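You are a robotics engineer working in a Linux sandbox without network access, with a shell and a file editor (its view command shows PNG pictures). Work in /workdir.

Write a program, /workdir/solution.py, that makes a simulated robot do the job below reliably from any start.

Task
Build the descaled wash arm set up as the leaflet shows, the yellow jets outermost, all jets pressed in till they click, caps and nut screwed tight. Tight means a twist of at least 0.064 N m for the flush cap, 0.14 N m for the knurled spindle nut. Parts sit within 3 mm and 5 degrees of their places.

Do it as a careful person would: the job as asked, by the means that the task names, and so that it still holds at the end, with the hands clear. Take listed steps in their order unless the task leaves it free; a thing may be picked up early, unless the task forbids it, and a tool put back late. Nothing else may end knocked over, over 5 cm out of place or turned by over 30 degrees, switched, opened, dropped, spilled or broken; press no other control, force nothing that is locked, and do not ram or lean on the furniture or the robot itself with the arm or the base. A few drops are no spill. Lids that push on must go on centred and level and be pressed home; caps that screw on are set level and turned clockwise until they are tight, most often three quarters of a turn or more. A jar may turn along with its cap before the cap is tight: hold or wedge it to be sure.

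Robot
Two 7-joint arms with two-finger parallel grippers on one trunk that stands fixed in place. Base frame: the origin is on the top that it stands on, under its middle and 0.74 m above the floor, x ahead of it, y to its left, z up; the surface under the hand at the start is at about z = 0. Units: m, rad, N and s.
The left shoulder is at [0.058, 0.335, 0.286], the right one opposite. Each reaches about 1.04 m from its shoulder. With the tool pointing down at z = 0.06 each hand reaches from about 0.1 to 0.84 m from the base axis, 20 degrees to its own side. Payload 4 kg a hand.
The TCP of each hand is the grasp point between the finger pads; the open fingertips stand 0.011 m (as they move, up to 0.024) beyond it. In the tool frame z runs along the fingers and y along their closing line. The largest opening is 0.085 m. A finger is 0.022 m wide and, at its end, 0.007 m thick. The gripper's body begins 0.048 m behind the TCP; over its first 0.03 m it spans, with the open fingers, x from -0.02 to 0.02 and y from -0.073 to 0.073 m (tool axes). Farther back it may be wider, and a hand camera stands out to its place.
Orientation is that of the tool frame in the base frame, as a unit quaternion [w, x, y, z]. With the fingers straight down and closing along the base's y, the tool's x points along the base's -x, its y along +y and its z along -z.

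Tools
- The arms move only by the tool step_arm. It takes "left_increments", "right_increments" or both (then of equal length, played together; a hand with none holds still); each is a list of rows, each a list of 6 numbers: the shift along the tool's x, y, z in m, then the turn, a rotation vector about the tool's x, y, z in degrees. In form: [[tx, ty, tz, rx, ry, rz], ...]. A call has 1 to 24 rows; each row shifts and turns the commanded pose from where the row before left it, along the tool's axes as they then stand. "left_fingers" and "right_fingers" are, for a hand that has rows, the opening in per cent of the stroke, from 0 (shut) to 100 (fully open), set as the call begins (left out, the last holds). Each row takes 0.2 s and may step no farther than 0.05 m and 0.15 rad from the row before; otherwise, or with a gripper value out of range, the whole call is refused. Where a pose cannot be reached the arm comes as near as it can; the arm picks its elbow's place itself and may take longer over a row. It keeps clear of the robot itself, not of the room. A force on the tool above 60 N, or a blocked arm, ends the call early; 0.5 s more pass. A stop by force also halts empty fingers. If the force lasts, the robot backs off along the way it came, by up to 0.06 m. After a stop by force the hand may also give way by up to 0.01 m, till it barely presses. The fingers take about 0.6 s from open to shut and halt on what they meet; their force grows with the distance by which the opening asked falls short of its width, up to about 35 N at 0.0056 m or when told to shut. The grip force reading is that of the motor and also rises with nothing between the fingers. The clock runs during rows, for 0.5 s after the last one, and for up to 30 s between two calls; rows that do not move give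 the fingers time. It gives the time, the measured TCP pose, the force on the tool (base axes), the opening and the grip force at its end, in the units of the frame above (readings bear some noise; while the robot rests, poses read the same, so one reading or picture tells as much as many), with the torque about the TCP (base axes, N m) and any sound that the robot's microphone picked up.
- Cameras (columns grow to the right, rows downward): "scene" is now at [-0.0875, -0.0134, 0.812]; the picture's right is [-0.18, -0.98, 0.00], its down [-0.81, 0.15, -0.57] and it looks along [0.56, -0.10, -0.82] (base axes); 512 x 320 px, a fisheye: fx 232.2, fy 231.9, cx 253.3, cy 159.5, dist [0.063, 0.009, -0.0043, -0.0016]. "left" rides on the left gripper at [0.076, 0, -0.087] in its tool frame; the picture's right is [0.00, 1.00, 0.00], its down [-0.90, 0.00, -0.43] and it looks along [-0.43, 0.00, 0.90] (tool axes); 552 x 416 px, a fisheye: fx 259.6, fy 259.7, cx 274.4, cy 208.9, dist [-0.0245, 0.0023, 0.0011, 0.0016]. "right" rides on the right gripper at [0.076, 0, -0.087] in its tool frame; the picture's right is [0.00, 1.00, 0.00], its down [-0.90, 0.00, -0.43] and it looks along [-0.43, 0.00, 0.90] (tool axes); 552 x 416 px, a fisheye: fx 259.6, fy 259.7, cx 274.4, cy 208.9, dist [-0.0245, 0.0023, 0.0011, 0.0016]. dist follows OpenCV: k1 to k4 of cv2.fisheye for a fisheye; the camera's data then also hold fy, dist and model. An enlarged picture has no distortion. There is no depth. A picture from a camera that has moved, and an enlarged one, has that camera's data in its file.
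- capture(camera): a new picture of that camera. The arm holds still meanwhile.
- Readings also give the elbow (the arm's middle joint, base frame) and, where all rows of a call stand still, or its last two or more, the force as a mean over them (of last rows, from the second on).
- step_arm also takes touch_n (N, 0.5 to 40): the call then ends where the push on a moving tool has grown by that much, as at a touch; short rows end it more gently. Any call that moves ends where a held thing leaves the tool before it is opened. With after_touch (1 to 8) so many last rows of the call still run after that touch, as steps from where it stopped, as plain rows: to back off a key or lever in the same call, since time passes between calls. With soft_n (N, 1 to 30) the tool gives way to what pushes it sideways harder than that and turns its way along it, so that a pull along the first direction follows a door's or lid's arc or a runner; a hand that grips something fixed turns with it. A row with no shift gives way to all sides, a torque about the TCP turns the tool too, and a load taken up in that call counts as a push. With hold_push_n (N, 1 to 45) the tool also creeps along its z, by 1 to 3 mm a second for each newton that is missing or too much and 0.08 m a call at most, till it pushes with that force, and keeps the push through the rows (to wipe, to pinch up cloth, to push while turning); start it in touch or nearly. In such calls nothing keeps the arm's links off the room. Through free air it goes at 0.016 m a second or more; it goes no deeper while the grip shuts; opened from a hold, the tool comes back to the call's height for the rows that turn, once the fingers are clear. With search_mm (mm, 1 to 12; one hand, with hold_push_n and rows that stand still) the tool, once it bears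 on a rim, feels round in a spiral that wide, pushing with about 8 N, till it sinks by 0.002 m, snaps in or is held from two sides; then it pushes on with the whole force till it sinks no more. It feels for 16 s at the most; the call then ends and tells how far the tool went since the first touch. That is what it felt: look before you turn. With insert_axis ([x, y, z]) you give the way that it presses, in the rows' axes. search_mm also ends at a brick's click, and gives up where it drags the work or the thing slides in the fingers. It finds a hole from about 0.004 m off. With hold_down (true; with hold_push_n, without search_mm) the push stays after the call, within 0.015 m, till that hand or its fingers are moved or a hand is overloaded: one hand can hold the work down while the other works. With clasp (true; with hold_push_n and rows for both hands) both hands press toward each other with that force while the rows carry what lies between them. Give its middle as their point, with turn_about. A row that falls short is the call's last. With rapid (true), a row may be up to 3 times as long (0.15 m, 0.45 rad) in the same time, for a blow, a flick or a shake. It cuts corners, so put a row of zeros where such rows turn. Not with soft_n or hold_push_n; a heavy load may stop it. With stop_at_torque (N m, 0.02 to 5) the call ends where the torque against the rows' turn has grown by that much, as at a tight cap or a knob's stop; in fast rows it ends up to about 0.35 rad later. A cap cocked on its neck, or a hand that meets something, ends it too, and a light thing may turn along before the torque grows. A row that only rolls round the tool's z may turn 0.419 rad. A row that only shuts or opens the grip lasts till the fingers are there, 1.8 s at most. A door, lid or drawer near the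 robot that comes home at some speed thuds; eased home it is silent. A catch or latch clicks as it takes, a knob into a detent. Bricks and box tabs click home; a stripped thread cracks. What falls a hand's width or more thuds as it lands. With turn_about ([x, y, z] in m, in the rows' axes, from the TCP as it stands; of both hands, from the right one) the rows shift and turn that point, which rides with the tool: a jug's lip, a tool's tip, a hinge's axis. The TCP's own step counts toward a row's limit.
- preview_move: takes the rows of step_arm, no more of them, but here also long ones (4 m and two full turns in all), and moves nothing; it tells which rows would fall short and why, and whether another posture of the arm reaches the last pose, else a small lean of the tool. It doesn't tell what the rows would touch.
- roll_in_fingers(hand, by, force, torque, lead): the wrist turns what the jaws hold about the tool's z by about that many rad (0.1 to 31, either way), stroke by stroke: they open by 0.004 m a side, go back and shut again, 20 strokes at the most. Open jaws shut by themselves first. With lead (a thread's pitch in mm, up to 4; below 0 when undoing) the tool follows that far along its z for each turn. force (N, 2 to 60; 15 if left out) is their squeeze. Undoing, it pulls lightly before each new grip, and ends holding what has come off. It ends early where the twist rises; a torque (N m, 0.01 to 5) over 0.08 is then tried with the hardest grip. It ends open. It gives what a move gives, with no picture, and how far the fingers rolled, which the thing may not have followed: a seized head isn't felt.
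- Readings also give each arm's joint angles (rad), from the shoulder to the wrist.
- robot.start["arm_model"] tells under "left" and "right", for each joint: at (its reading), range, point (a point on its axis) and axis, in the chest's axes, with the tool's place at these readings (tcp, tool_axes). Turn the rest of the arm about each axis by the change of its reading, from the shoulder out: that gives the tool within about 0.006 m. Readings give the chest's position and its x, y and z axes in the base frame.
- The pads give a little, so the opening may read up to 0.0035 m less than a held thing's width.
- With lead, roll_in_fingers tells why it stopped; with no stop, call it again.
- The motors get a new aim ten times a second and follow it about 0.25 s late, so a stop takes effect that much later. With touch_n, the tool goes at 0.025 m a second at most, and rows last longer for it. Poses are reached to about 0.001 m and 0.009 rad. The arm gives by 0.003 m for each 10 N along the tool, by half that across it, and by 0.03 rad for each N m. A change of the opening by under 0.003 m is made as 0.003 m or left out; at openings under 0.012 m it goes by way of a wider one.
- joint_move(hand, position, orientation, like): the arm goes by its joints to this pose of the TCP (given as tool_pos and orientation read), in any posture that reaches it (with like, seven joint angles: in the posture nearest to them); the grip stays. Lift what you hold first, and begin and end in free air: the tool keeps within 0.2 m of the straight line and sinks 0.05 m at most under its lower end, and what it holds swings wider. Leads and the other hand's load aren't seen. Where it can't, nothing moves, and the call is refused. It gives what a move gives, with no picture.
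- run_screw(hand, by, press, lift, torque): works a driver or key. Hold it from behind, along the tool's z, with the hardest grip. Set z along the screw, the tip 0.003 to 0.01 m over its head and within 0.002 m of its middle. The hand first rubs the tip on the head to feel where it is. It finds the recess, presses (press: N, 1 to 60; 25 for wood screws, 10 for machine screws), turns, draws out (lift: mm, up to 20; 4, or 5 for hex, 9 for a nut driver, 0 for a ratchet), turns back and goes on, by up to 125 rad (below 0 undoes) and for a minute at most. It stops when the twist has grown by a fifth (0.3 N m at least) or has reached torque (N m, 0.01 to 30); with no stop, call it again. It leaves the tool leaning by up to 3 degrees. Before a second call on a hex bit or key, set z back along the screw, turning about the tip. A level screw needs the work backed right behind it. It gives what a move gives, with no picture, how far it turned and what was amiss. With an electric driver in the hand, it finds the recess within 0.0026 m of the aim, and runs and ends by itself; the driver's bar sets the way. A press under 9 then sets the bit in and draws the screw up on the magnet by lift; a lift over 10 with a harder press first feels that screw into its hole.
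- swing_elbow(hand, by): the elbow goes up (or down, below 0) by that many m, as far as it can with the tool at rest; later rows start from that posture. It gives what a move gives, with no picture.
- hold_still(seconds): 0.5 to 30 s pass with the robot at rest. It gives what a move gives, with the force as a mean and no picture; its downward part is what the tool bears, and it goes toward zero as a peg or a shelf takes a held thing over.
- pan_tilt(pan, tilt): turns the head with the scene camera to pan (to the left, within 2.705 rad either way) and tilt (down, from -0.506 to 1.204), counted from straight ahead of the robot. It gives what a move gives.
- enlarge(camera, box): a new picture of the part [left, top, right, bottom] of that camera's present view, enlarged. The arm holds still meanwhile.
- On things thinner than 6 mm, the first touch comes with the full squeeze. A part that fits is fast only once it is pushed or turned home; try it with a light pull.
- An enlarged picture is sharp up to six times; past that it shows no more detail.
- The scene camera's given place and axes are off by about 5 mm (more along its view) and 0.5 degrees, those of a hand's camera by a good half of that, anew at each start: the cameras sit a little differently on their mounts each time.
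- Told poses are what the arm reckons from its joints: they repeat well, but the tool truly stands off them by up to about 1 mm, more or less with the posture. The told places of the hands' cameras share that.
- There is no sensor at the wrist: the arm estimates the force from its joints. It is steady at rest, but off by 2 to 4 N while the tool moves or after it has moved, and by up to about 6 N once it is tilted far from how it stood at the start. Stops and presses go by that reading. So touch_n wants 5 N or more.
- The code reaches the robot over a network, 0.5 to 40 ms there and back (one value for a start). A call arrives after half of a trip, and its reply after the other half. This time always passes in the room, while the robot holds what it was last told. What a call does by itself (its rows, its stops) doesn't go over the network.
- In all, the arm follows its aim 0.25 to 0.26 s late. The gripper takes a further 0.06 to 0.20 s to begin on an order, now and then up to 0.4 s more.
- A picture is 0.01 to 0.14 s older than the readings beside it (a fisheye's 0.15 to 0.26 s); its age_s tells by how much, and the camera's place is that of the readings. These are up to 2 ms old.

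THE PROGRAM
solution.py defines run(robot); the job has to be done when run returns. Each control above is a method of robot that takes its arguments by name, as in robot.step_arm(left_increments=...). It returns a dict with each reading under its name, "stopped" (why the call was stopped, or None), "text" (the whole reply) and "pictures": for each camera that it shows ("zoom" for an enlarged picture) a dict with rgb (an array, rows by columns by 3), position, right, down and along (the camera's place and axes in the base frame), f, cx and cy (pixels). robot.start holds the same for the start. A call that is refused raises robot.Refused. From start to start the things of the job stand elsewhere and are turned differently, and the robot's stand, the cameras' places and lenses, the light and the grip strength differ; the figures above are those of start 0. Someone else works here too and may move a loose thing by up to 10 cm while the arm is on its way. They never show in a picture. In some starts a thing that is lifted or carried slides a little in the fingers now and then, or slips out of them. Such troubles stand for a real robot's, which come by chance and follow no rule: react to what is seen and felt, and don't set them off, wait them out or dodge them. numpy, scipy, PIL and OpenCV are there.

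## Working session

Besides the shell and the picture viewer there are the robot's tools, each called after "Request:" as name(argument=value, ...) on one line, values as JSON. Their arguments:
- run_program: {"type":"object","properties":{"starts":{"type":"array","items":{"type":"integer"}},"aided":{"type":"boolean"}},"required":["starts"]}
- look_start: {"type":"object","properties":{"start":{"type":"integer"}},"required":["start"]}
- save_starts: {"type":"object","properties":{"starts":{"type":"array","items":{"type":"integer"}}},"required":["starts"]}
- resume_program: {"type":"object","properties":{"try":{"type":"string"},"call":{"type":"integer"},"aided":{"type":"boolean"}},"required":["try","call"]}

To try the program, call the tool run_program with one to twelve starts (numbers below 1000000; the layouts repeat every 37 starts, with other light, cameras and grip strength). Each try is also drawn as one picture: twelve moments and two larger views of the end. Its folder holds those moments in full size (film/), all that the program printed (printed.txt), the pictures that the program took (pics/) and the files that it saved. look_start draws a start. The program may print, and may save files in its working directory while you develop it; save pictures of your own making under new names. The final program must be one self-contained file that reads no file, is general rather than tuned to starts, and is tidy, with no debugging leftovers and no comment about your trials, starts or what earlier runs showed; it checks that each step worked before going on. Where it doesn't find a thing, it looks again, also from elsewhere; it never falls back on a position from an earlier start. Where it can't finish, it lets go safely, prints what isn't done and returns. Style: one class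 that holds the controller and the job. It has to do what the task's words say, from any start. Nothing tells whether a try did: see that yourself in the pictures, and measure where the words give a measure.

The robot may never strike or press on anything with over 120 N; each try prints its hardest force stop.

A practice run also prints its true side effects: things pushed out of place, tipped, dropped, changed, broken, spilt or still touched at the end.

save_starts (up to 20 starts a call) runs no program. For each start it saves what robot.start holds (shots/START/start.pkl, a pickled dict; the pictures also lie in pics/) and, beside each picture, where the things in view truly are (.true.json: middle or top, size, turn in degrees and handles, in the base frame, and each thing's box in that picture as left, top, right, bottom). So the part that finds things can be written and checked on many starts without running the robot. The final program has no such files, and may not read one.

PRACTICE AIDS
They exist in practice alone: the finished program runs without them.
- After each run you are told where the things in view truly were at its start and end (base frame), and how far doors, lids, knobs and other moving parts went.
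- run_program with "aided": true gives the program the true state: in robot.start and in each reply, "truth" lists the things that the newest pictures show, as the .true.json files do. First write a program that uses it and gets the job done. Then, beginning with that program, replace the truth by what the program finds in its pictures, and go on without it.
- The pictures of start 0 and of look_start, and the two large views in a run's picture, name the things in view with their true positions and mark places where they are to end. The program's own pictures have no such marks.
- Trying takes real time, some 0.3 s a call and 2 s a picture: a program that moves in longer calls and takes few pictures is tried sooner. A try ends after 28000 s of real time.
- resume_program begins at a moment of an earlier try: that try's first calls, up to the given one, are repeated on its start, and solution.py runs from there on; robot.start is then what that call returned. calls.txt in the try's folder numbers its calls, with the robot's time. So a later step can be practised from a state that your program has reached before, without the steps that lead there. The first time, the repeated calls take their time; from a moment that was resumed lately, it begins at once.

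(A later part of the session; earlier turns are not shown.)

```bash
cd /workdir; cat src/00_head.py src/10_kin.py src/20_world.py
```

```text
"""Builds the wash arm set on its spindle, in the order of the leaflet.

Lengths are in mm and poses are 4 x 4 matrices in the base frame. A part's frame has its origin in
the middle of its foot and z along its axis; a wash arm's y runs along its bar. The plate's frame
stands on the table under the spindle, with y along the plate and x toward the leaflet.
"""
import itertools
import math
from types import SimpleNamespace as Record

import cv2
import numpy as np
from scipy.optimize import least_squares
from scipy.sparse.csgraph import dijkstra
from scipy.spatial.transform import Rotation

HANDS = ('left', 'right')
EX, EY, UP = np.eye(3)
FULL_OPENING = 85.0
FAR = 60.0  # gaps are not told apart beyond this

# Round parts. profile: (radius, height) from the foot to the top; circles: those that show as edges; band: the
# heights that the pads may hold; lowest: how far down the pads may reach when the part is set on its place.
JET = dict(profile=[(4, 0), (5, 1.3), (5, 9), (9.5, 9), (9.5, 21), (6, 26)], band=(10, 21), lowest=2.0,
           circles=[(4, 0), (9.5, 9), (9.5, 21), (6, 26), (2.75, 26)], bore=0, symmetric=False)
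SHAPES = {
    'washer': Record(profile=[(15.9, 0), (15.9, 8)], circles=[(15.9, 0.2), (15.9, 7.9), (6.45, 0.5), (6.45, 7.5)],
                     band=(0.5, 7.5), lowest=1.3, bore=6.7, symmetric=True),
    'spacer': Record(profile=[(15.9, 0), (15.9, 24)], circles=[(15.9, 0.2), (15.9, 23.9), (6.5, 0.7), (6.5, 23.3)],
                     band=(6, 23.5), lowest=4.0, bore=6.8, symmetric=True),
    'bush': Record(profile=[(9.55, 0), (9.7, 18), (14.95, 18), (14.95, 27)], band=(18, 26.5), lowest=19.0, bore=7.1,
                   circles=[(9.55, 0.2), (14.95, 18.1), (14.95, 26.9), (6.7, 1.2), (6.7, 25.8)], symmetric=False),
    'cap': Record(profile=[(14.1, 0), (14.1, 16), (12, 18)], circles=[(14.1, 0.3), (14.1, 16), (12, 18), (8.5, 0)],
                  band=(3, 16), lowest=3.0, bore=0, symmetric=False),
    'nut': Record(profile=[(15.9, 0), (15.9, 20), (5, 22)], circles=[(15.9, 0.5), (15.9, 20), (5.5, 0)], band=(3, 19),
                  lowest=3.0, bore=0, symmetric=False),
    'red jet': Record(**JET),
    'yellow jet': Record(**JET),
}
for _shape in SHAPES.values():
    _shape.radius, _shape.height = np.max(_shape.profile, axis=0)
    _around = np.array([(math.cos(turn), math.sin(turn), 0) for turn in np.arange(16) * math.pi / 8])
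    _shape.rings = np.array([radius * _around + z * UP for radius, z in _shape.profile])
    _shape.core = np.vstack([0.75 * np.interp(z, *np.transpose(_shape.profile)[::-1]) * _around[::2] + z * UP
                             for z in np.linspace(2, _shape.height - 2, 4)])
HUES = {'red jet': 'red', 'yellow jet': 'yellow', 'bush': 'yellow', 'spacer': 'green', 'board': 'blue'}

# Wash arms: half length, half width and height of the bar, radius and height of the hub, and the
# studs (ports or nozzles) with their places along the bar, radius and top.
BARS = {
    'wide arm': Record(reach=200, side=18, deck=20, radius=23, height=23, studs=(52, 92, 132, 178), stud=9.5,
                       stud_top=30),
    'thin arm': Record(reach=188, side=8, deck=15, radius=17, height=24, studs=(70, 115, 160), stud=5,
                       stud_top=21),
}
# The blue boards: the stretch of the plate's y in which each is sought, its half length and width, its blocks as
# x and y ranges and top, and its posts as x, y, radius and top.
BOARDS = [
    Record(zone=(-470, -140), size=(125, 62.5), blocks=[((-125, 125), (-62.5, 62.5), 8.5)],
           posts=[(x, y, 9, 19) for x in (-93, -31, 31) for y in (-30, 30)]),
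    Record(zone=(140, 470), size=(125, 62.5), blocks=[((-125, 125), (-62.5, 62.5), 8.5)],
           posts=[(80, 32, 5.5, 24), (-80, -32, 5.5, 24)]),
    Record(zone=(-210, 210), size=(62, 110), posts=[],
           blocks=[((-60, 60), (-100, 100), 5), ((-65, 65), (90, 110), 14), ((-65, 65), (-110, -90), 14)]),
]
# The leaflet leans back from its lower edge. Its boldest print, as strokes from and to (up the sheet, along it).
LEAFLET_LEAN, LEAFLET_HEIGHT, LEAFLET_REACH = 29.0, 302.0, 211.0
LEAFLET_PRINT = [((40, -50), (40, -192)), ((60, -50), (60, -192)), ((58, 100), (23, -16)), ((288, 200), (288, 20)),
                 ((236, 197), (218, 134))]
# The leaflet's steps: the part, its place along the plate and the height of its foot.
STEPS = [('washer', 0, 30), ('wide arm', 0, 38), ('bush', 0, 44), ('red jet', -52, 59), ('red jet', 52, 59),
         ('red jet', -92, 59), ('red jet', 92, 59), ('yellow jet', -132, 59), ('yellow jet', 132, 59),
         ('cap', -178, 58), ('cap', 178, 58), ('spacer', 0, 71), ('thin arm', 0, 95), ('bush', 0, 101),
         ('washer', 0, 128), ('nut', 0, 137)]
PRESSED = ('bush', 'red jet', 'yellow jet')
STARTED = {'bush': 18, 'red jet': 4, 'yellow jet': 4, 'cap': 5.5, 'nut': 12}  # the height left to press or to screw
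TWISTS = {'cap': 0.15, 'nut': 0.25}  # N m, well over what counts as tight
PITCHES = {'cap': 2.0, 'nut': 1.5}
SWEEP = [(-70, -360), (210, -360), (210, -120), (-90, -120), (-90, 120), (210, 120), (210, 360), (-70, 360)]
LOOKALIKES = (('red jet',), ('yellow jet', 'bush'), ('spacer',), ('cap', 'washer', 'nut'))
HAND_OUTLINE = np.array([(0, 0, 0, 40), (0, 40, -55, 42), (0, -40, -55, 42), (0, 0, -110, 60), (75, 0, -105, 35),
                         (50, 0, -152, 52), (0, 0, -200, 52), (0, 0, -260, 52)])  # spheres in the tool frame
MAST = np.array([(0, 0, 90), (-160, 0, 735)])  # the pole that bears the scene camera
SPINDLE_TOP, THREAD_FOOT, CRADLE_TOP, SHOULDER_TOP = 151.0, 136.0, 57.0, 30.0
LEFT_WALL, BACK_WALL, TABLE_EDGE = 595.0, 520.0, -300.0  # in the plate's frame


def unit(vector):
    vector = np.asarray(vector, float)
    return vector / np.maximum(np.linalg.norm(vector, axis=-1, keepdims=True), 1e-12)


def frame(origin=(0, 0, 0), axes=np.eye(3)):
    """Pose(s) from origin(s) and rotation(s)."""
    origin, axes = np.asarray(origin, float), np.asarray(axes, float)
    pose = np.zeros(np.broadcast_shapes(origin.shape[:-1], axes.shape[:-2]) + (4, 4))
    pose[..., :3, :3], pose[..., :3, 3], pose[..., 3, 3] = axes, origin, 1
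    return pose


def turned(axis, degrees):
    """Pose(s) turned about an axis through the origin."""
    return frame(axes=Rotation.from_rotvec(np.multiply.outer(degrees, axis), degrees=True).as_matrix())


def raised(pose, height):
    return frame(np.multiply.outer(height, UP)) @ pose


def carry(pose, points):
    """Points given in a frame, in that frame's parent."""
    return np.asarray(points, float) @ np.swapaxes(pose[..., :3, :3], -1, -2) + (
        pose[:3, 3] if pose.ndim == 2 else pose[..., None, :3, 3])


def along(origin, axis):
    """Frame with z on the axis and x as far up as it can be."""
    axis = unit(axis)
    side = unit(np.cross(axis, UP if abs(axis[2]) < 0.9999 else EX))
    return frame(origin, np.column_stack([np.cross(side, axis), side, axis]))


def table_grid(pose, x, y, pitch, height):
    """Level grid of points in a frame; rows run along its x, columns along its y."""
    return carry(pose, np.stack(np.meshgrid(np.arange(*x, pitch), np.arange(*y, pitch), [height], indexing='ij'),
                                axis=-1)[:, :, 0])


def angle_between(first, second):
    return np.degrees(np.arccos(np.clip(np.sum(unit(first) * unit(second), axis=-1), -1, 1)))


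def block(pose, x, y, z, rounding=0.0):
    """Solid that spans the given (from, to) ranges in a frame, with rounded upright edges."""
    spans = np.sort([x, y, z]).astype(float)
    centre, half = carry(pose, spans.mean(axis=1)), np.ptp(spans, axis=1) / 2
    extent = np.abs(pose[:3, :3]) @ half
    return Record(centre=centre, axes=pose[:3, :3], half=half - (rounding, rounding, 0), rounding=rounding,
                  low=centre - extent, high=centre + extent)


def post(pose, x, y, radius, z):
    return block(pose, (x - radius, x + radius), (y - radius, y + radius), z, radius)


def solid_distance(solid, points):
    x, y, z = (np.abs((points - solid.centre) @ solid.axes) - solid.half).T
    flat = np.hypot(np.maximum(x, 0), np.maximum(y, 0)) + np.minimum(np.maximum(x, y), 0) - solid.rounding
    return np.hypot(np.maximum(flat, 0), np.maximum(z, 0)) + np.minimum(np.maximum(flat, z), 0)


def sphere_gaps(centres, radii, solids, far=FAR):
    """Gap from each sphere to the nearest solid."""
    points, radii = centres.reshape(-1, 3), np.broadcast_to(radii, centres.shape[:-1]).ravel()
    gaps = np.full(len(points), far)
    if len(points):
        low, high = points.T - (radii + far), points.T + (radii + far)
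        least, most = low.min(axis=1), high.max(axis=1)
        for solid in solids:
            if (least < solid.high).all() and (most > solid.low).all():
                near = np.flatnonzero(low[2] < solid.high[2])
                for k in (1, 0):
                    near = near[(low[k, near] < solid.high[k]) & (high[k, near] > solid.low[k])]
                gaps[near] = np.minimum(gaps[near], solid_distance(solid, points[near]) - radii[near])
    return gaps.reshape(centres.shape[:-1])


def segment_distance(points, start, end):
    run, offset = end - start, points - start
    share = np.clip(np.sum(offset * run, axis=-1) / np.maximum(np.sum(run * run, axis=-1), 1e-9), 0, 1)
    return np.linalg.norm(offset - share[..., None] * run, axis=-1)


def fingertip(opening):
    """How far the fingertips stand beyond the TCP."""
    return math.sqrt(57.05 ** 2 - (opening / 2 - 5) ** 2) - 32.3


def hand_spheres(opening):
    """The fingers and the rest of the hand as spheres (x, y, z, radius) in the tool frame."""
    tip, face = fingertip(opening), opening / 2
    finger = [(x, face + 3.5, tip - z, 3.5) for x in (-7.5, -2.5, 2.5, 7.5) for z in (3.5, 9, 15, 22, 30)]
    finger += [(x, face + y, tip - 0.5, 0.5) for x in (-10.5, 0, 10.5) for y in (0.5, 6.5)]
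    finger += [(0, face + 6.5, tip - z, 7) for z in (13, 21, 29)]
    finger += [(x, face + 12, tip - 7, 1) for x in (-6, 6)]
    side = [(x, y, z, 9) for x in (-12.5, 0, 12.5) for y, z in np.linspace((14, -75), (face + 8, tip - 44), 5)]
    side += [(0, y, z, 15) for y, z in np.linspace((face + 18, tip - 50), (51, -80), 3)]
    side += [(0, 34, -84, 17), (0, 14, -62, 16), (0, 26, -68, 16), (0, 14, -85, 22)]
    side += [(-47, 8, -91, 13), (-47, 8, -110, 13), (-30, 8, -91, 13), (62, 30, -152, 22), (24, 14, -112, 14),
             (-24, 14, -112, 14), (0, 27, -112, 14)]
    middle = [(0, 0, -62, 16), (28, 0, -112, 14), (80, 0, -98, 26), (55, 0, -118, 20), (62, 0, -152, 22),
              (0, 0, -140, 44), (0, 0, -175, 50), (0, 0, -215, 52), (0, 0, -260, 54), (0, 0, -309, 62)]
    mirror = (1, -1, 1, 1)
    return np.vstack([finger, np.multiply(finger, mirror)]), np.vstack([side, np.multiply(side, mirror), middle])


def lathe(profile, circles, x=0, y=0, bore=0):
    """Round piece of a figure, with the circles that show on it; both as (radius, height)."""
    return Record(profile=np.array(profile, float), circles=circles, spot=np.array([x, y, 0.0]), bore=bore)


def figure(pitch, lathes, box=None, rounding=0.0):
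    """What a thing looks like: round pieces and perhaps a box with rounded edges. Its circles are kept as points,
    pitch apart, each with the circle's direction there."""
    circles = []
    for piece in lathes:
        for radius, height in piece.circles:
            out = turned(UP, np.linspace(0, 360, 8 + round(6 * radius / pitch), endpoint=False))[:, :3, 0]
            circles.append(np.hstack([piece.spot + radius * out + height * UP, np.cross(UP, out)]))
    height = max(piece.profile[-1, 1] for piece in lathes)
    return Record(pitch=pitch, lathes=lathes, circles=np.vstack(circles), height=height, rounding=rounding,
                  box=box and np.array(box, float) + (rounding, -rounding))


def strokes(start, end, pitch):
    """Points along a line, each with the line's direction."""
    count = max(1, round(np.linalg.norm(end - start) / pitch))
    return np.hstack([start + np.outer(np.arange(0.5, count) / count, end - start),
                      np.tile(unit(end - start), (count, 1))])


def outlines(thing, eye):
    """Yields the straight outlines of a figure, as seen from a place in its frame."""
    for piece in thing.lathes:
        x, y, z = eye - piece.spot
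        for (lower, low), (upper, high) in zip(piece.profile, piece.profile[1:]):
            cos = (lower + (upper - lower) * (z - low) / (high - low)) / (math.hypot(x, y) + 1e-9) if high > low else 1
            for turn in math.atan2(y, x) + math.acos(cos) * np.array([-1, 1]) if abs(cos) < 1 else ():
                out = np.array([math.cos(turn), math.sin(turn), 0])
                yield strokes(piece.spot + lower * out + low * UP, piece.spot + upper * out + high * UP, thing.pitch)
    if thing.box is not None:
        middle = thing.box.mean(axis=1)
        for start, end in itertools.combinations(np.array(list(itertools.product(*thing.box))), 2):
            faces = np.sign((start + end) / 2 - middle)
            if np.count_nonzero(faces) == 2 and np.sum((eye - start) * faces > 0) == 1:
                out = unit(np.cross(end - start, eye - start))
                out *= thing.rounding * np.sign(out @ faces)
                yield strokes(start + out, end + out, 2 * thing.pitch)


def visible(thing, points, eye):
    """Which points of a figure it does not itself hide from a place in its frame."""
    rays = points[:, None] + unit(eye - points)[:, None] * (1.8 * thing.height * np.linspace(0.09, 1, 16)[:, None] ** 2)
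    inside = np.zeros(rays.shape[:2], bool)
    if thing.box is not None:
        inside |= ((rays > thing.box[:, 0]) & (rays < thing.box[:, 1])).all(axis=2)
    for piece in thing.lathes:
        radii, heights = piece.profile.T
        out = np.hypot(*(rays - piece.spot).T[:2]).T
        inside |= (out >= piece.bore) & (out < np.interp(rays[..., 2], heights, radii, 0, 0) - 0.03)
    return ~inside.any(axis=1)


def visible_edges(thing, eye):
    edges = np.vstack([thing.circles, *outlines(thing, eye)])
    edges = edges[visible(thing, edges[:, :3], eye)]
    return edges[:, :3], edges[:, 3:]


SIDES = list(itertools.product((-1, 1), repeat=2))
FIGURES = {kind: figure(1.5, [lathe(shape.profile, shape.circles, bore=shape.bore)]) for kind, shape in SHAPES.items()}
FIGURES['plate'] = figure(
    2, [lathe([(22, 18), (14, 19), (14, 30), (6, 30), (6, 136), (5, 136), (5, 151)], [(22, 18), (14, 30.1), (3.9, 151.3)])]
    + [lathe([(0, 10)], [(4.9, 11.7)], 24 * x, 185 * y) for x, y in SIDES], ((-35, 35), (-200, 200), (0, 10)), 2)
FIGURES['wide arm'] = figure(
    2.5, [lathe([(22.8, 0), (22.8, 23)], [(22.8, 23), (10.5, 23)])]
    + [lathe([(9.3, 20), (9.3, 29.4)], [(9.3, 29.4), (5.3, 28.8)], y=side * y, bore=7)
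       for side in (-1, 1) for y in (52, 92, 132)]
    + [lathe([(8.5, 20), (8.5, 29)], [(5.5, 29)], y=side * 178) for side in (-1, 1)],
    ((-18, 18), (-199.5, 199.5), (1, 19.5)), 3)
FIGURES['thin arm'] = figure(
    2.5, [lathe([(16.8, 0), (16.8, 23.6)], [(16.8, 23.6), (10.8, 23.6)])]
    + [lathe([(4.6, 17.8), (2, 23.8)], [(4.6, 18.8)], y=side * y) for side in (-1, 1) for y in (70, 115, 160)],
    ((-8, 8), (-187.5, 187.5), (2, 14)), 2)
TILTS = np.array([turned(UP, yaw) @ turned(EY, tilt) for tilt in range(0, 181, 15) for yaw in np.linspace(
    0, 360, max(1, round(24 * math.sin(math.radians(tilt)))), endpoint=False)])
CAMERA = frame((76, 0, -87)) @ turned(EY, -25.5) @ turned(UP, 90)  # a hand camera in the tool frame


class Trouble(Exception):
    """A step did not work."""


class WashArmJob:
    def __init__(self, robot):
        self.robot, self.state = robot, robot.start
        self.random = np.random.default_rng(0)
        self.arms = {hand: self.arm_geometry(hand) for hand in HANDS}
        self.mounts = {camera: np.eye(4) for camera in HANDS + ('scene',)}
        self.offsets = {camera: np.zeros(3) for camera in self.mounts}  # how far told places are off
        self.plate = None
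        self.stand = [block(np.eye(4), (-3000, 3000), (-3000, 3000), (-100, 0)), post(np.eye(4), 0, 0, 47, (0, 80)),
                      block(np.eye(4), (-115, 70), (-38, 38), (70, 120)), post(np.eye(4), -120, 0, 100, (720, 920)),
                      post(along(MAST[0], MAST[1] - MAST[0]), 0, 0, 25, (0, 670))]
        self.stand += [post(np.eye(4), *arm.base[:2], 50, (0, 200)) for arm in self.arms.values()]
        self.room, self.fixtures, self.parts = [], [], []
        self.held, self.parked = None, None
        self.done, self.attempt, self.setbacks = 0, None, []
        self.lenses = {camera: self.picture(camera, shot) for camera, shot in self.state['pictures'].items()}

    # ---- Readings and kinematics

    def call(self, name, **arguments):
        reply = getattr(self.robot, name)(**arguments)
        if 'left_tool_pos' in reply:
            self.state = reply
        return reply

    def tool(self, hand):
        w, x, y, z = self.state[hand + '_orientation']
        return frame(np.multiply(self.state[hand + '_tool_pos'], 1000) - self.offsets[hand],
                     Rotation.from_quat([x, y, z, w]).as_matrix())

    def joints(self, hand):
        return np.array(self.state[hand + '_joint angles'])

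    def opening(self, hand):
        return min(self.state[hand + '_finger_gap'] * 1000, FULL_OPENING)

    def force(self, hand):
        return np.array(self.state[hand + '_ft_force'])

    def arm_geometry(self, hand):
        """The arm with all joints at zero, where it stands straight up."""
        model = self.state['arm_model'][hand]
        points = 1000 * (np.vstack([model['point'], model['tcp']]) + self.state['chest position'])
        axes = unit(model['axis'])
        for k, angle in enumerate(model['at']):
            back = Rotation.from_rotvec(-angle * axes[k])
            points[k + 1:] = points[k] + back.apply(points[k + 1:] - points[k])
            axes[k:] = back.apply(axes[k:])
        return Record(base=points[0], links=np.diff(points, axis=0), signs=np.round(axes.sum(axis=1)),
                      limits=np.array(model['range']), shoulder=np.append(points[0, :2], points[1, 2]),
                      lengths=np.diff(points[[1, 3, 5, 7], 2]))

    def chain(self, hand, postures):
        """Tool poses, joint places and joint axes for rows of joint angles."""
        arm, count = self.arms[hand], len(postures)
        x, y, z = np.tile(np.eye(3)[:, None], (1, count, 1))
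        place, places, axes = np.tile(arm.base - self.offsets[hand], (count, 1)), [], []
        for k, link in enumerate(arm.links):
            angle = arm.signs[k] * postures[:, k, None]
            cos, sin = np.cos(angle), np.sin(angle)
            places.append(place)
            axes.append(arm.signs[k] * (y if k % 2 else z))
            if k % 2:
                z, x = cos * z + sin * x, cos * x - sin * z
            else:
                x, y = cos * x + sin * y, cos * y - sin * x
            place = place + x * link[0] + y * link[1] + z * link[2]
        return frame(place, np.stack([-x, -y, z], axis=-1)), np.stack(places, axis=1), np.stack(axes, axis=1)

    def follow(self, hand, postures, goals, rounds=4):
        """The least joint motion to nearby tool poses, and whether it gets there."""
        for _ in range(rounds):
            poses, places, axes = self.chain(hand, postures)
            jacobian = np.concatenate([np.cross(axes, poses[:, None, :3, 3] - places) / 300, axes], axis=2)
            error = np.hstack([(goals[..., :3, 3] - poses[:, :3, 3]) / 300,
                               np.cross(poses[:, :3, :3], goals[..., :3, :3], axis=-2).sum(axis=2) / 2])
            normal = jacobian.transpose(0, 2, 1) @ jacobian + 1e-4 * np.eye(6)
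            step = (jacobian @ np.linalg.solve(normal, error[..., None]))[..., 0]
            postures = postures + step / np.maximum(np.abs(step).max(axis=1, keepdims=True) / 0.4, 1)
        return postures, np.abs(error).max(axis=1) < 5e-3

    def rough_postures(self, hand, poses):
        """Joint angles all round the elbow's circle, for an arm without offsets, with each one's pose number."""
        arm = self.arms[hand]
        upper, fore, last = arm.lengths
        swivels = np.radians(np.arange(-105, 106, 15))
        line = poses[:, :3, 3] - last * poses[:, :3, 2] - arm.shoulder
        span = np.linalg.norm(line, axis=1)
        index = np.repeat(np.flatnonzero((span > 245) & (span < upper + fore - 4)), len(swivels))
        swivel, line, span = np.resize(swivels, len(index))[:, None], line[index], span[index, None]
        ahead = line / span
        above = unit(UP - ahead * ahead[:, 2:])
        inner = (upper ** 2 - fore ** 2 + span ** 2) / (2 * span)
        elbow = ahead * inner + np.sqrt(upper ** 2 - inner ** 2) * (
            above * np.cos(swivel) + np.cross(ahead, above) * np.sin(swivel))
        first, second = unit(elbow), unit(line - elbow)
        hinge = unit(np.cross(first, second))
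        shoulder = np.stack([np.cross(hinge, first), hinge, first], axis=2)
        wrist = np.stack([np.cross(hinge, second), hinge, second], axis=1) @ (poses[index, :3, :3] * (-1, -1, 1))

        def euler(turns):
            return [np.arctan2(turns[:, 1, 2], turns[:, 0, 2]), np.arccos(np.clip(turns[:, 2, 2], -1, 1)),
                    np.arctan2(turns[:, 2, 1], -turns[:, 2, 0])]
        angles = np.column_stack(euler(shoulder) + [np.radians(angle_between(first, second))] + euler(wrist))
        angles = np.vstack([angles, angles * (1, -1, 1, 1, 1, 1, 1) + (np.pi, 0, np.pi, 0, 0, 0, 0)])
        return (angles * arm.signs + np.pi) % (2 * np.pi) - np.pi, np.tile(index, 2)

    def slack(self, hand, postures):
        limits = self.arms[hand].limits
        return np.minimum(postures - limits[:, 0], limits[:, 1] - postures)

    # ---- What is in the way

    def set_plate(self, plate):
        """The plate with its spindle and cradles, and the walls of the corner that it is bolted in."""
        self.plate = plate
        self.room = [block(plate, (-2000, 2000), (LEFT_WALL, 2000), (0, 2000)),
                     block(plate, (BACK_WALL, 2000), (-2000, 2000), (0, 2000)),
                     block(plate, (-35, 35), (-200, 200), (0, 10)), post(plate, 0, 0, 22, (0, 19)),
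                     post(plate, 0, 0, 14, (0, SHOULDER_TOP)), post(plate, 0, 0, 6, (0, SPINDLE_TOP))]
        for x, y in SIDES:
            self.room += [block(plate, (0, 26.5 * x), (142 * y, 158 * y), (0, 38)),
                          block(plate, (19 * x, 26.5 * x), (142 * y, 158 * y), (0, 57)),
                          post(plate, 24 * x, 185 * y, 5, (0, 12))]

    @staticmethod
    def part_solids(kind, pose):
        if kind in BARS:
            bar = BARS[kind]
            studs = [post(pose, 0, sign * y, bar.stud, (0, bar.stud_top)) for y in bar.studs for sign in (-1, 1)]
            return studs + [block(pose, (-bar.side, bar.side), (-bar.reach, bar.reach), (0, bar.deck)),
                            post(pose, 0, 0, bar.radius, (0, bar.height))]
        profile = SHAPES[kind].profile
        return [post(pose, 0, 0, radius, (low, high)) for (radius, low), (upper, high) in zip(profile, profile[1:])
                if high - low > 1]

    @staticmethod
    def part_spheres(kind):
        if kind in BARS:
            bar = BARS[kind]
            return np.array([(0, y, 12, bar.side + 6) for y in np.linspace(8 - bar.reach, bar.reach - 8, 27)]
                            + [(0, 0, 12, bar.radius + 3)])
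        shape = SHAPES[kind]
        return np.array([(0, 0, shape.height / 2, math.hypot(shape.radius, shape.height / 2))])

    def solids(self, *but):
        """Everything known to stand on or around the table, but for the given parts and the held one."""
        but += (self.held.part,) if self.held else ()
        return self.stand + self.room + self.fixtures + [
            solid for part in self.parts if not any(part is other for other in but)
            for solid in self.part_solids(part.kind, part.pose)]

    def hand_gaps(self, poses, opening, solids):
        """Clearance of the fingers and of the rest of the hand."""
        return [sphere_gaps(carry(poses, spheres[:, :3]), spheres[:, 3], solids, far).min(axis=1)
                for spheres, far in zip(hand_spheres(opening), (6.0, 25.0))]

    def capsules(self, hand):
        """An arm as it stands, as (start, end, radius)."""
        pose, places, _ = (value[0] for value in self.chain(hand, self.joints(hand)[None]))
        return [(places[0], places[1], 60), (places[1], places[3], 60), (places[3], places[5], 58),
                (places[5], carry(pose, (0, 0, -150)), 60), (*carry(pose, [(20, 0, -130), (0, 0, -40)]), 88)]

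    def arm_gaps(self, hand, postures, solids, load=None, parked=True):
        """Spheres of the arm with the clearance of each: of the links from everything, of the hand and its load
        from the two arms. parked: the other arm will make way."""
        poses, places, _ = self.chain(hand, postures)
        shares = np.linspace(0, 1, 6)[:, None]
        links = np.concatenate([places[:, None, a] + shares * (places[:, None, b] - places[:, None, a])
                                for a, b in ((1, 3), (3, 5))], axis=1)[:, 2:]
        radii = np.array([58, 58, 58, 66, 66, 58, 54, 52, 52, 60])
        gaps = sphere_gaps(links, radii, [solid for solid in solids if solid.high[2] > 100 or solid.low[2] < -50])
        spheres = HAND_OUTLINE if load is None else np.vstack([HAND_OUTLINE, load])
        centres = carry(poses, spheres[:, :3])
        own = [segment_distance(centres, places[:, None, a], places[:, None, b]) for a, b in ((0, 1), (1, 3))]
        gaps = np.hstack([gaps, np.minimum(*own) - spheres[:, 3] - 62])
        centres, radii = np.concatenate([links, centres], axis=1), np.append(radii, spheres[:, 3])
        for start, end, radius in self.capsules(HANDS[hand == 'left'])[:1 if parked else None]:
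            gaps = np.minimum(gaps, segment_distance(centres, start, end) - radii - radius - 10)
        return centres, gaps

    def load_spheres(self, hand):
        if self.held is None or self.held.hand != hand:
            return None
        spheres = self.part_spheres(self.held.part.kind)
        return np.column_stack([carry(np.linalg.inv(self.held.grip), spheres[:, :3]), spheres[:, 3]])

    def travel_gaps(self, hand, postures, solids):
        """Spheres of the whole arm and its load with the clearance of each. A load has to stay over the table."""
        load = self.load_spheres(hand)
        fingers, body = hand_spheres(self.opening(hand))
        spheres = np.vstack([fingers[::3], body] + ([] if load is None else [load]))
        centres = carry(self.chain(hand, postures)[0], spheres[:, :3])
        gaps = sphere_gaps(centres, spheres[:, 3], solids, 35.0)
        if load is not None:
            gaps[:, -1] = np.minimum(gaps[:, -1], carry(np.linalg.inv(self.plate), centres[:, -1])[:, 0] - TABLE_EDGE)
        links, link_gaps = self.arm_gaps(hand, postures, solids, load, parked=False)
        return np.concatenate([centres, links], axis=1), np.hstack([gaps, link_gaps])

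    def posture_costs(self, hand, postures, solids):
        """How awkward postures are; infinite where they can't be used."""
        slack, gaps = self.slack(hand, postures), self.arm_gaps(hand, postures, solids)[1].min(axis=1)
        costs = 10 * np.sum(np.maximum((0.5, 0.3, 0.5, 0.25, 0.5, 0.25, 0.5) - slack, 0) ** 2, axis=1)
        costs += 2 * np.maximum(1 - gaps / 50, 0) ** 2 + 3 * np.maximum(0.45 - np.abs(postures[:, 5]), 0)
        costs += 0.3 * np.maximum(np.abs(postures[:, 1]) - 0.8, 0)
        return np.where((slack.min(axis=1) > 0.07) & (gaps > 0), costs, np.inf)

    def postures_for(self, hand, poses, costs, solids, rise=0.0, most=120):
        """Good postures for tool poses from which the tool can go straight up by rise, as arrays of pose
        numbers, joint angles at the top and costs."""
        postures, index = self.rough_postures(hand, poses)
        usable = self.slack(hand, postures).min(axis=1) > 0
        postures, index = postures[usable], index[usable]
        rough = self.posture_costs(hand, postures, solids) + costs[index]
        order = np.argsort(rough)[:np.isfinite(rough).sum()]
        kinds = index[order] * 4 + 2 * (postures[order, 1] > 0) + (postures[order, 2] > 0)
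        order = order[np.sort(np.unique(kinds, return_index=True)[1])][:most]
        postures, index = postures[order], index[order]
        worst, rise = np.zeros(len(index)), np.broadcast_to(rise, len(poses))[index]
        for share in np.linspace(0, 1, 1 + math.ceil(rise.max(initial=0) / 45)):
            postures, reached = self.follow(hand, postures, raised(poses[index], share * rise))
            worst = np.maximum(worst, np.where(reached, self.posture_costs(hand, postures, solids), np.inf))
        good = np.isfinite(worst)
        return index[good], postures[good], (worst + costs[index])[good]

    @staticmethod
    def joint_distance(first, second):
        return np.linalg.norm((first - second) * (1, 1.3, 0.8, 1, 0.6, 0.7, 0.3), axis=-1)
```

```bash
cd /workdir; cat src/30_move.py src/40_pic.py src/41_look.py
```

```text
    # ---- Moving

    def leg_postures(self, start, end):
        levers = (600, 700, 500, 600, 330, 350, 200 if self.held and self.held.part.kind in BARS else 90)
        return np.linspace(start, end, 3 + int(np.linalg.norm((end - start) * levers) / 14))

    def route(self, hand, goal, detour=False):
        """Postures that lead to the goal along straight joint moves, clear of everything. detour: not the plain way."""
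        start, solids = self.joints(hand), self.solids()
        ends = np.array([start, goal])
        (end_centres, end_gaps), end_poses = self.travel_gaps(hand, ends, solids), self.chain(hand, ends)[0]

        def free(postures, margin):
            centres, gaps = self.travel_gaps(hand, postures, solids)
            relief = end_gaps - 3 + 0.12 * np.linalg.norm(centres[:, None] - end_centres, axis=3)
            return (gaps > np.minimum(margin, relief.min(axis=1))).all(axis=1)

        tries = ((28, 0, 0), (28, 40, 0.15), (20, 120, 0.4), (12, 300, 0.8), (6, 500, 1.3))
        for margin, count, spread in tries[2 * detour:]:
            shares = np.append([0, 0, 1, 1], self.random.uniform(-0.05, 1.05, count))[:, None]
            nodes = start + shares * (goal - start)
            nodes[4:] += self.random.normal(0, spread, (count, 7))
            poses = self.chain(hand, nodes)[0]
            poses[:, 2, 3] = np.maximum(poses[:, 2, 3], end_poses[:, 2, 3].min()) + np.append(
                [50, 120, 50, 120], self.random.uniform(0, 150 + 200 * spread, count))
            for _ in range(2):
                nodes = self.follow(hand, nodes, poses)[0]
            nodes = nodes[self.slack(hand, nodes).min(axis=1) > 0.1]
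            nodes = np.vstack([ends, nodes[free(nodes, margin + 3)]])
            heights = self.chain(hand, nodes)[0][:, 2, 3]
            costs = self.joint_distance(nodes[:, None], nodes) + 0.3 + (0.004 if self.held else 0) * heights
            costs[0, 1] += 9 * detour
            checked = set()
            while len(checked) < 60 + count:
                before = dijkstra(costs, indices=0, return_predecessors=True)[1]
                if before[1] < 0:
                    break
                path = [1]
                while path[0]:
                    path.insert(0, before[path[0]])
                for a, b in zip(path, path[1:]):
                    if (a, b) not in checked:
                        checked.add((a, b))
                        leg = self.leg_postures(nodes[a], nodes[b])
                        if not (free(leg[::4], margin).all() and free(leg, margin).all()):
                            costs[a, b] = costs[b, a] = np.inf
                            break
                else:
                    return [posture for a, b in zip(path, path[1:])
                            for posture in self.split_leg(hand, nodes[a], nodes[b])]
        return None

    def split_leg(self, hand, start, end):
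        """Cuts a joint move into pieces along which the tool stays near the straight line."""
        tips = self.chain(hand, np.linspace(start, end, 15))[0][:, :3, 3]
        if (np.abs(end - start).max() < 1.9 and segment_distance(tips, tips[0], tips[-1]).max() < 120
                and tips[:, 2].min() > tips[[0, -1], 2].min() - 25):
            return [end]
        middle = (start + end) / 2
        return self.split_leg(hand, start, middle) + self.split_leg(hand, middle, end)

    def travel(self, hand, goal):
        """Takes the arm to a posture through free air."""
        self.make_way(hand, goal)
        for attempt in range(4):
            path = self.route(hand, goal, attempt > 0)
            if path is None:
                break
            if all(self.joint_leg(hand, posture) for posture in path):
                return
            if self.held:
                self.check_held()
        raise Trouble(f'the {hand} arm finds no way')

    def joint_leg(self, hand, posture):
        pose = self.chain(hand, posture[None])[0][0]
        x, y, z, w = Rotation.from_matrix(pose[:3, :3]).as_quat().tolist()
        try:
            reply = self.call('joint_move', hand=hand, position=((pose[:3, 3] + self.offsets[hand]) / 1000).tolist(),
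                              orientation=[w, x, y, z], like=posture.tolist())
        except self.robot.Refused:
            return False
        return not reply['stopped'] and np.abs(self.joints(hand) - posture).max() < 0.35

    def make_way(self, hand, goal):
        """Parks the other arm if it is near the way to a posture."""
        leg = np.linspace(self.joints(hand), goal, 12)
        poses, places, _ = self.chain(hand, leg)
        points = np.concatenate([places[:, 3:], poses[:, None, :3, 3]], axis=1)
        other = HANDS[hand == 'left']
        if self.parked != other and any((segment_distance(points, start, end) < radius + 280).any()
                                        for start, end, radius in self.capsules(other)[2:]):
            self.park(other)
        if self.parked == hand:
            self.parked = None

    def park(self, hand):
        """Takes an arm up and away from the work."""
        now, solids = self.joints(hand), self.solids()
        goals = np.array([(swing, lean, twist, 1.3, 0, 1.6, roll) for swing in np.arange(-2.7, 2.8, 0.3)
                          for lean in (-0.3, 0, 0.3) for twist in np.arange(-2.4, 2.5, 0.4)
                          for roll in [np.clip(now[6], -2.5, 2.5)]])
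        poses, places, _ = self.chain(hand, goals)
        rivals = [self.arms[HANDS[hand == 'left']].base, self.plate[:3, 3]]
        distance = sum(np.minimum(np.linalg.norm((points - rival)[:, :2], axis=1), 750)
                       for points in (poses[:, :3, 3], places[:, 3]) for rival in rivals)
        costs = 0.3 * self.joint_distance(goals, now) - distance / 150
        costs[self.travel_gaps(hand, goals, solids)[1].min(axis=1) < 34] = np.inf
        costs += self.posture_costs(hand, goals, solids)
        for goal in goals[np.argsort(costs)[:3]]:
            path = self.route(hand, goal)
            if path and all(self.joint_leg(hand, posture) for posture in path):
                self.parked = hand
                return

    def glide(self, hand, goal, stride=20.0, opening=None, **options):
        """Moves the tool straight to a pose, stride mm a row; gives the reason if the move is stopped."""
        start = self.tool(hand)
        shift = goal[:3, 3] - start[:3, 3]
        turn = Rotation.from_matrix(start[:3, :3].T @ goal[:3, :3]).as_rotvec(degrees=True)
        count = max(1, math.ceil(max(np.linalg.norm(shift) / stride, np.linalg.norm(turn) / min(stride, 6))))
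        rows = [np.append(shift @ (start @ turned(turn, k / count))[:3, :3] / 1000, turn) / count for k in range(count)]
        for k in range(0, count, 24):
            stopped = self.step(hand, rows[k:k + 24], opening, **options)['stopped']
            if stopped:
                return stopped
        return None

    def step(self, hand, rows, opening=None, **options):
        if opening is not None:
            options[hand + '_fingers'] = float(np.clip(100 * opening / FULL_OPENING, 0, 100))
        return self.call('step_arm', **{hand + '_increments': np.asarray(rows, float).tolist()}, **options)

    def set_fingers(self, hand, opening):
        return self.step(hand, np.zeros((3, 6)), opening)

    def settle(self, hand, goal):
        """Moves the tool to a pose in free air and takes out what is left of the error."""
        for _ in range(3):
            error = np.linalg.inv(self.tool(hand)) @ goal
            if np.linalg.norm(error[:3, 3]) < 0.35 and Rotation.from_matrix(error[:3, :3]).magnitude() < 0.006:
                return
            if self.glide(hand, goal):
                raise Trouble(f'the {hand} hand was stopped')
        if np.linalg.norm(self.tool(hand)[:3, 3] - goal[:3, 3]) > 2:
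            raise Trouble(f'the {hand} hand falls short')

    # ---- Pictures

    def picture(self, camera, shot, depth=np.inf):
        """A camera's picture with its lens, its told pose and a mask of where the robot does not hide the view
        up to a depth."""
        left, _, right = np.linalg.svd(np.column_stack([shot['right'], shot['down'], shot['along']]))
        view = Record(camera=camera, rgb=np.ascontiguousarray(shot['rgb']),
                      told=frame(np.multiply(shot['position'], 1000) - self.offsets[camera], left @ right),
                      focus=np.array([shot['f'], shot.get('fy', shot['f'])]), middle=np.array([shot['cx'], shot['cy']]),
                      lens=shot['dist'] if shot.get('model') == 'fisheye' else None)
        spheres = [(*place, 22) for place in np.linspace(*MAST, 30)] + [(0, 0, 20, 52), (30, 0, 95, 45)]
        for hand in HANDS:
            for start, end, radius in self.capsules(hand)[:3 if hand == camera else None]:
                spheres += [(*place, radius) for place in np.linspace(start, end, 8)]
            spheres += [(*self.arms[hand].base[:2], height, 52) for height in (15, 60, 110)]
        if camera in HANDS:
            own = np.vstack(hand_spheres(self.opening(camera)))
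            own = own[(own[:, 0] < 30) & (own[:, 2] > -100)]
            spheres += list(np.column_stack([carry(self.tool(camera), own[:, :3]), own[:, 3]]))
        view.free, view.slopes = np.ones(view.rgb.shape[:2], np.uint8), {}
        spheres = np.array(spheres)
        self.mask(view, spheres[np.linalg.norm(spheres[:, :3] - view.told[:3, 3], axis=1) - spheres[:, 3] < depth])
        return view

    def eye(self, view):
        return view.told @ self.mounts[view.camera]

    def project(self, view, points, eye=None):
        """Pixels of points; those behind the camera fall far outside of the picture."""
        local = carry(np.linalg.inv(self.eye(view) if eye is None else eye), points)
        if view.lens is None:
            return view.middle + view.focus * local[..., :2] / np.maximum(local[..., 2:], 1.0)
        spread = np.maximum(np.linalg.norm(local[..., :2], axis=-1, keepdims=True), 1e-9)
        angle = np.minimum(np.arctan2(spread, local[..., 2:]), 1.6)
        bent = angle * np.polyval(np.append(view.lens[::-1], 1), angle ** 2)
        return view.middle + view.focus * local[..., :2] * bent / spread

    def mask(self, view, spheres):
        eye = self.eye(view)
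        rays = spheres[:, :3] - eye[:3, 3]
        across = unit(np.cross(rays, eye[:3, 0] + 0.01))
        upright = unit(np.cross(rays, across))
        turn = np.linspace(0, 2 * np.pi, 12, endpoint=False)[:, None, None]
        rims = spheres[:, :3] + 1.08 * spheres[:, 3:] * (across * np.cos(turn) + upright * np.sin(turn))
        ahead = rays @ eye[:3, 2] > np.maximum(0.2 * np.linalg.norm(rays, axis=1), spheres[:, 3])
        for rim in np.swapaxes(self.project(view, rims[:, ahead]), 0, 1):
            cv2.fillConvexPoly(view.free, np.clip(rim, -3000, 3000).round().astype(np.int32), 0)

    @staticmethod
    def sample(image, pixels):
        pixels = np.clip(pixels, -9, 9999).astype(np.float32)
        return cv2.remap(image, pixels[..., 0], pixels[..., 1], cv2.INTER_LINEAR)

    def from_above(self, view, grid):
        """The picture's colours at a grid of points, and where these are in view."""
        pixels = self.project(view, grid)
        seen = self.sample(view.free.astype(np.float32), pixels) > 0.99
        return self.sample(view.rgb.astype(np.float32), pixels), seen

    @staticmethod
    def match_outline(evidence, grid, pitch, paint, reach, yaws):
        """Best pose on the grid for a template; paint gives its weights at x and y of its own frame."""
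        steps = np.arange(-(reach // pitch), reach // pitch + 1) * pitch
        rows, columns = np.meshgrid(steps, steps, indexing='ij')
        basis = frame(axes=np.column_stack([unit(grid[1, 0] - grid[0, 0]), unit(grid[0, 1] - grid[0, 0]), UP]))
        best = (-np.inf, None)
        for yaw in yaws:
            cos, sin = math.cos(math.radians(yaw)), math.sin(math.radians(yaw))
            weights = paint(cos * rows + sin * columns, cos * columns - sin * rows).astype(np.float32)
            scores = cv2.filter2D(evidence.astype(np.float32), -1, weights, borderType=cv2.BORDER_CONSTANT)
            spot = np.unravel_index(np.argmax(scores), scores.shape)
            score = scores[spot] / weights[weights > 0].sum()
            if score > best[0]:
                best = (score, frame(grid[spot] * (1, 1, 0)) @ basis @ turned(UP, yaw))
        return best

    def find_plate(self, views):
        """The plate's rough pose: a dark strip with a bright collar in its middle."""
        pitch = 4.0
        grid = table_grid(np.eye(4), (50, 750), (-600, 800), pitch, 10)
        evidence, weight = 0.0, 0.0
        for view in views:
            colours, seen = self.from_above(view, grid)
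            if seen.mean() > 0.05:
                table = np.percentile(colours[seen], 70, axis=0)
                dark = np.clip((0.62 - (colours / table).max(axis=2)) / 0.1, -1, 1)
                evidence, weight = evidence + dark * seen, weight + seen

        def paint(x, y):
            outside = np.maximum(np.abs(x) - 35, np.abs(y) - 200)
            return np.select([np.hypot(x, y) < 22, outside < 0, outside < 20], [-1.0, 1.0, -0.6 - (np.abs(y) > 200)])
        evidence = evidence / np.maximum(weight, 1) + 0.6 * (weight > 0)
        return self.match_outline(evidence, grid, pitch, paint, 230, np.arange(-75, 76, 1.5))

    def zoom(self, camera, target, size):
        """An enlarged picture of a place, about size mm across."""
        whole = self.lenses[camera]
        eye = self.tool(camera) @ CAMERA
        height, width = whole.rgb.shape[:2]
        distance = np.linalg.norm(target - eye[:3, 3])
        span = 2 * whole.focus[0] * math.atan2(size / 2, distance)
        span = int(np.clip(span, 60, height))
        left, top = np.clip(self.project(whole, target, eye) - span / 2, 0, (width - span, height - span)).astype(int)
        reply = self.call('enlarge', camera=camera, box=[int(v) for v in (left, top, left + span, top + span)])
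        return self.picture(camera, reply['pictures']['zoom'], distance + size / 2)

    @staticmethod
    def hidden(eyes, targets, solids, margin):
        """For camera places and targets, whether something comes within the margin of the line of sight."""
        rays = eyes - targets
        points = np.reshape(targets, (-1, 1, 3)) + (3 + 2 * margin) * unit(rays)[:, None]
        points = points + 0.8 * np.linspace(0, 1, 32)[:, None] ** 2 * rays[:, None]
        return sphere_gaps(points, 0, solids, margin + 1).min(axis=1) < margin

    def look(self, target, distance, size, hands=HANDS, lean=15, earlier=(), but=(), off=20):
        """Takes a hand camera to a view of a place that leans from the vertical by about so many degrees and differs
        from the earlier views, and gives the picture. off: the place's angle from the tool's z in that view."""
        solids, options = self.solids(), []
        ray = turned(EY, -off)[:3, 2]
        axes = np.array([turned(UP, yaw) @ turned(EX, side) @ turned(EY, 180 + slant) for yaw in range(0, 360, 20)
                         for slant in (-20, -5, 10, 25, 40) for side in (-20, 0, 20)] * 2)[:, :3, :3]
        ranges = distance * np.repeat([1, 1.25], len(axes) // 2)
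        eyes = target - ranges[:, None] * (axes @ ray)
        costs = ((angle_between(eyes - target, UP) - lean) / 15) ** 2 + 4 * (ranges / distance - 1)
        costs += 6 * self.hidden(eyes, target, self.solids(*but), 4.0)
        for view in earlier:
            costs += 4 * np.maximum(1 - angle_between(eyes - target, view.told[:3, 3] - target) / 35, 0)
            costs += 1.5 * np.maximum(1 - angle_between(axes[:, :, 1], view.told[:3, 0]) / 90, 0)
        for hand in hands:
            poses = frame(eyes - axes @ CAMERA[:3, 3], axes)
            fingers, body = hand_spheres(FULL_OPENING)
            spheres = np.vstack([fingers[::4], body])
            clear = np.flatnonzero(sphere_gaps(carry(poses, spheres[:, :3]), spheres[:, 3], solids, 30.0).min(axis=1) > 20)
            index, postures, totals = self.postures_for(hand, poses[clear], costs[clear], solids, most=300)
            totals += 0.4 * self.joint_distance(postures, self.joints(hand)) + (self.parked == hand)
            options += [(total, hand, posture) for total, posture in zip(totals, postures)]
        for _, hand, posture in sorted(options, key=lambda option: option[0])[:40:13]:
            try:
                self.travel(hand, posture)
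            except Trouble:
                continue
            self.set_fingers(hand, FULL_OPENING)
            return self.zoom(hand, target, size)
        return None

    def looks(self, targets, hands=HANDS, lean=25, but=()):
        """Pictures by one camera from different sides, of targets given as place, distance and size."""
        views = []
        for target in targets:
            view = views and self.look(*target, [views[0].camera], lean, views, but)
            view = view or self.look(*target, hands, lean, views, but)
            views += [view] if view else []
        if not views:
            raise Trouble('no camera gets a view')
        return views
```

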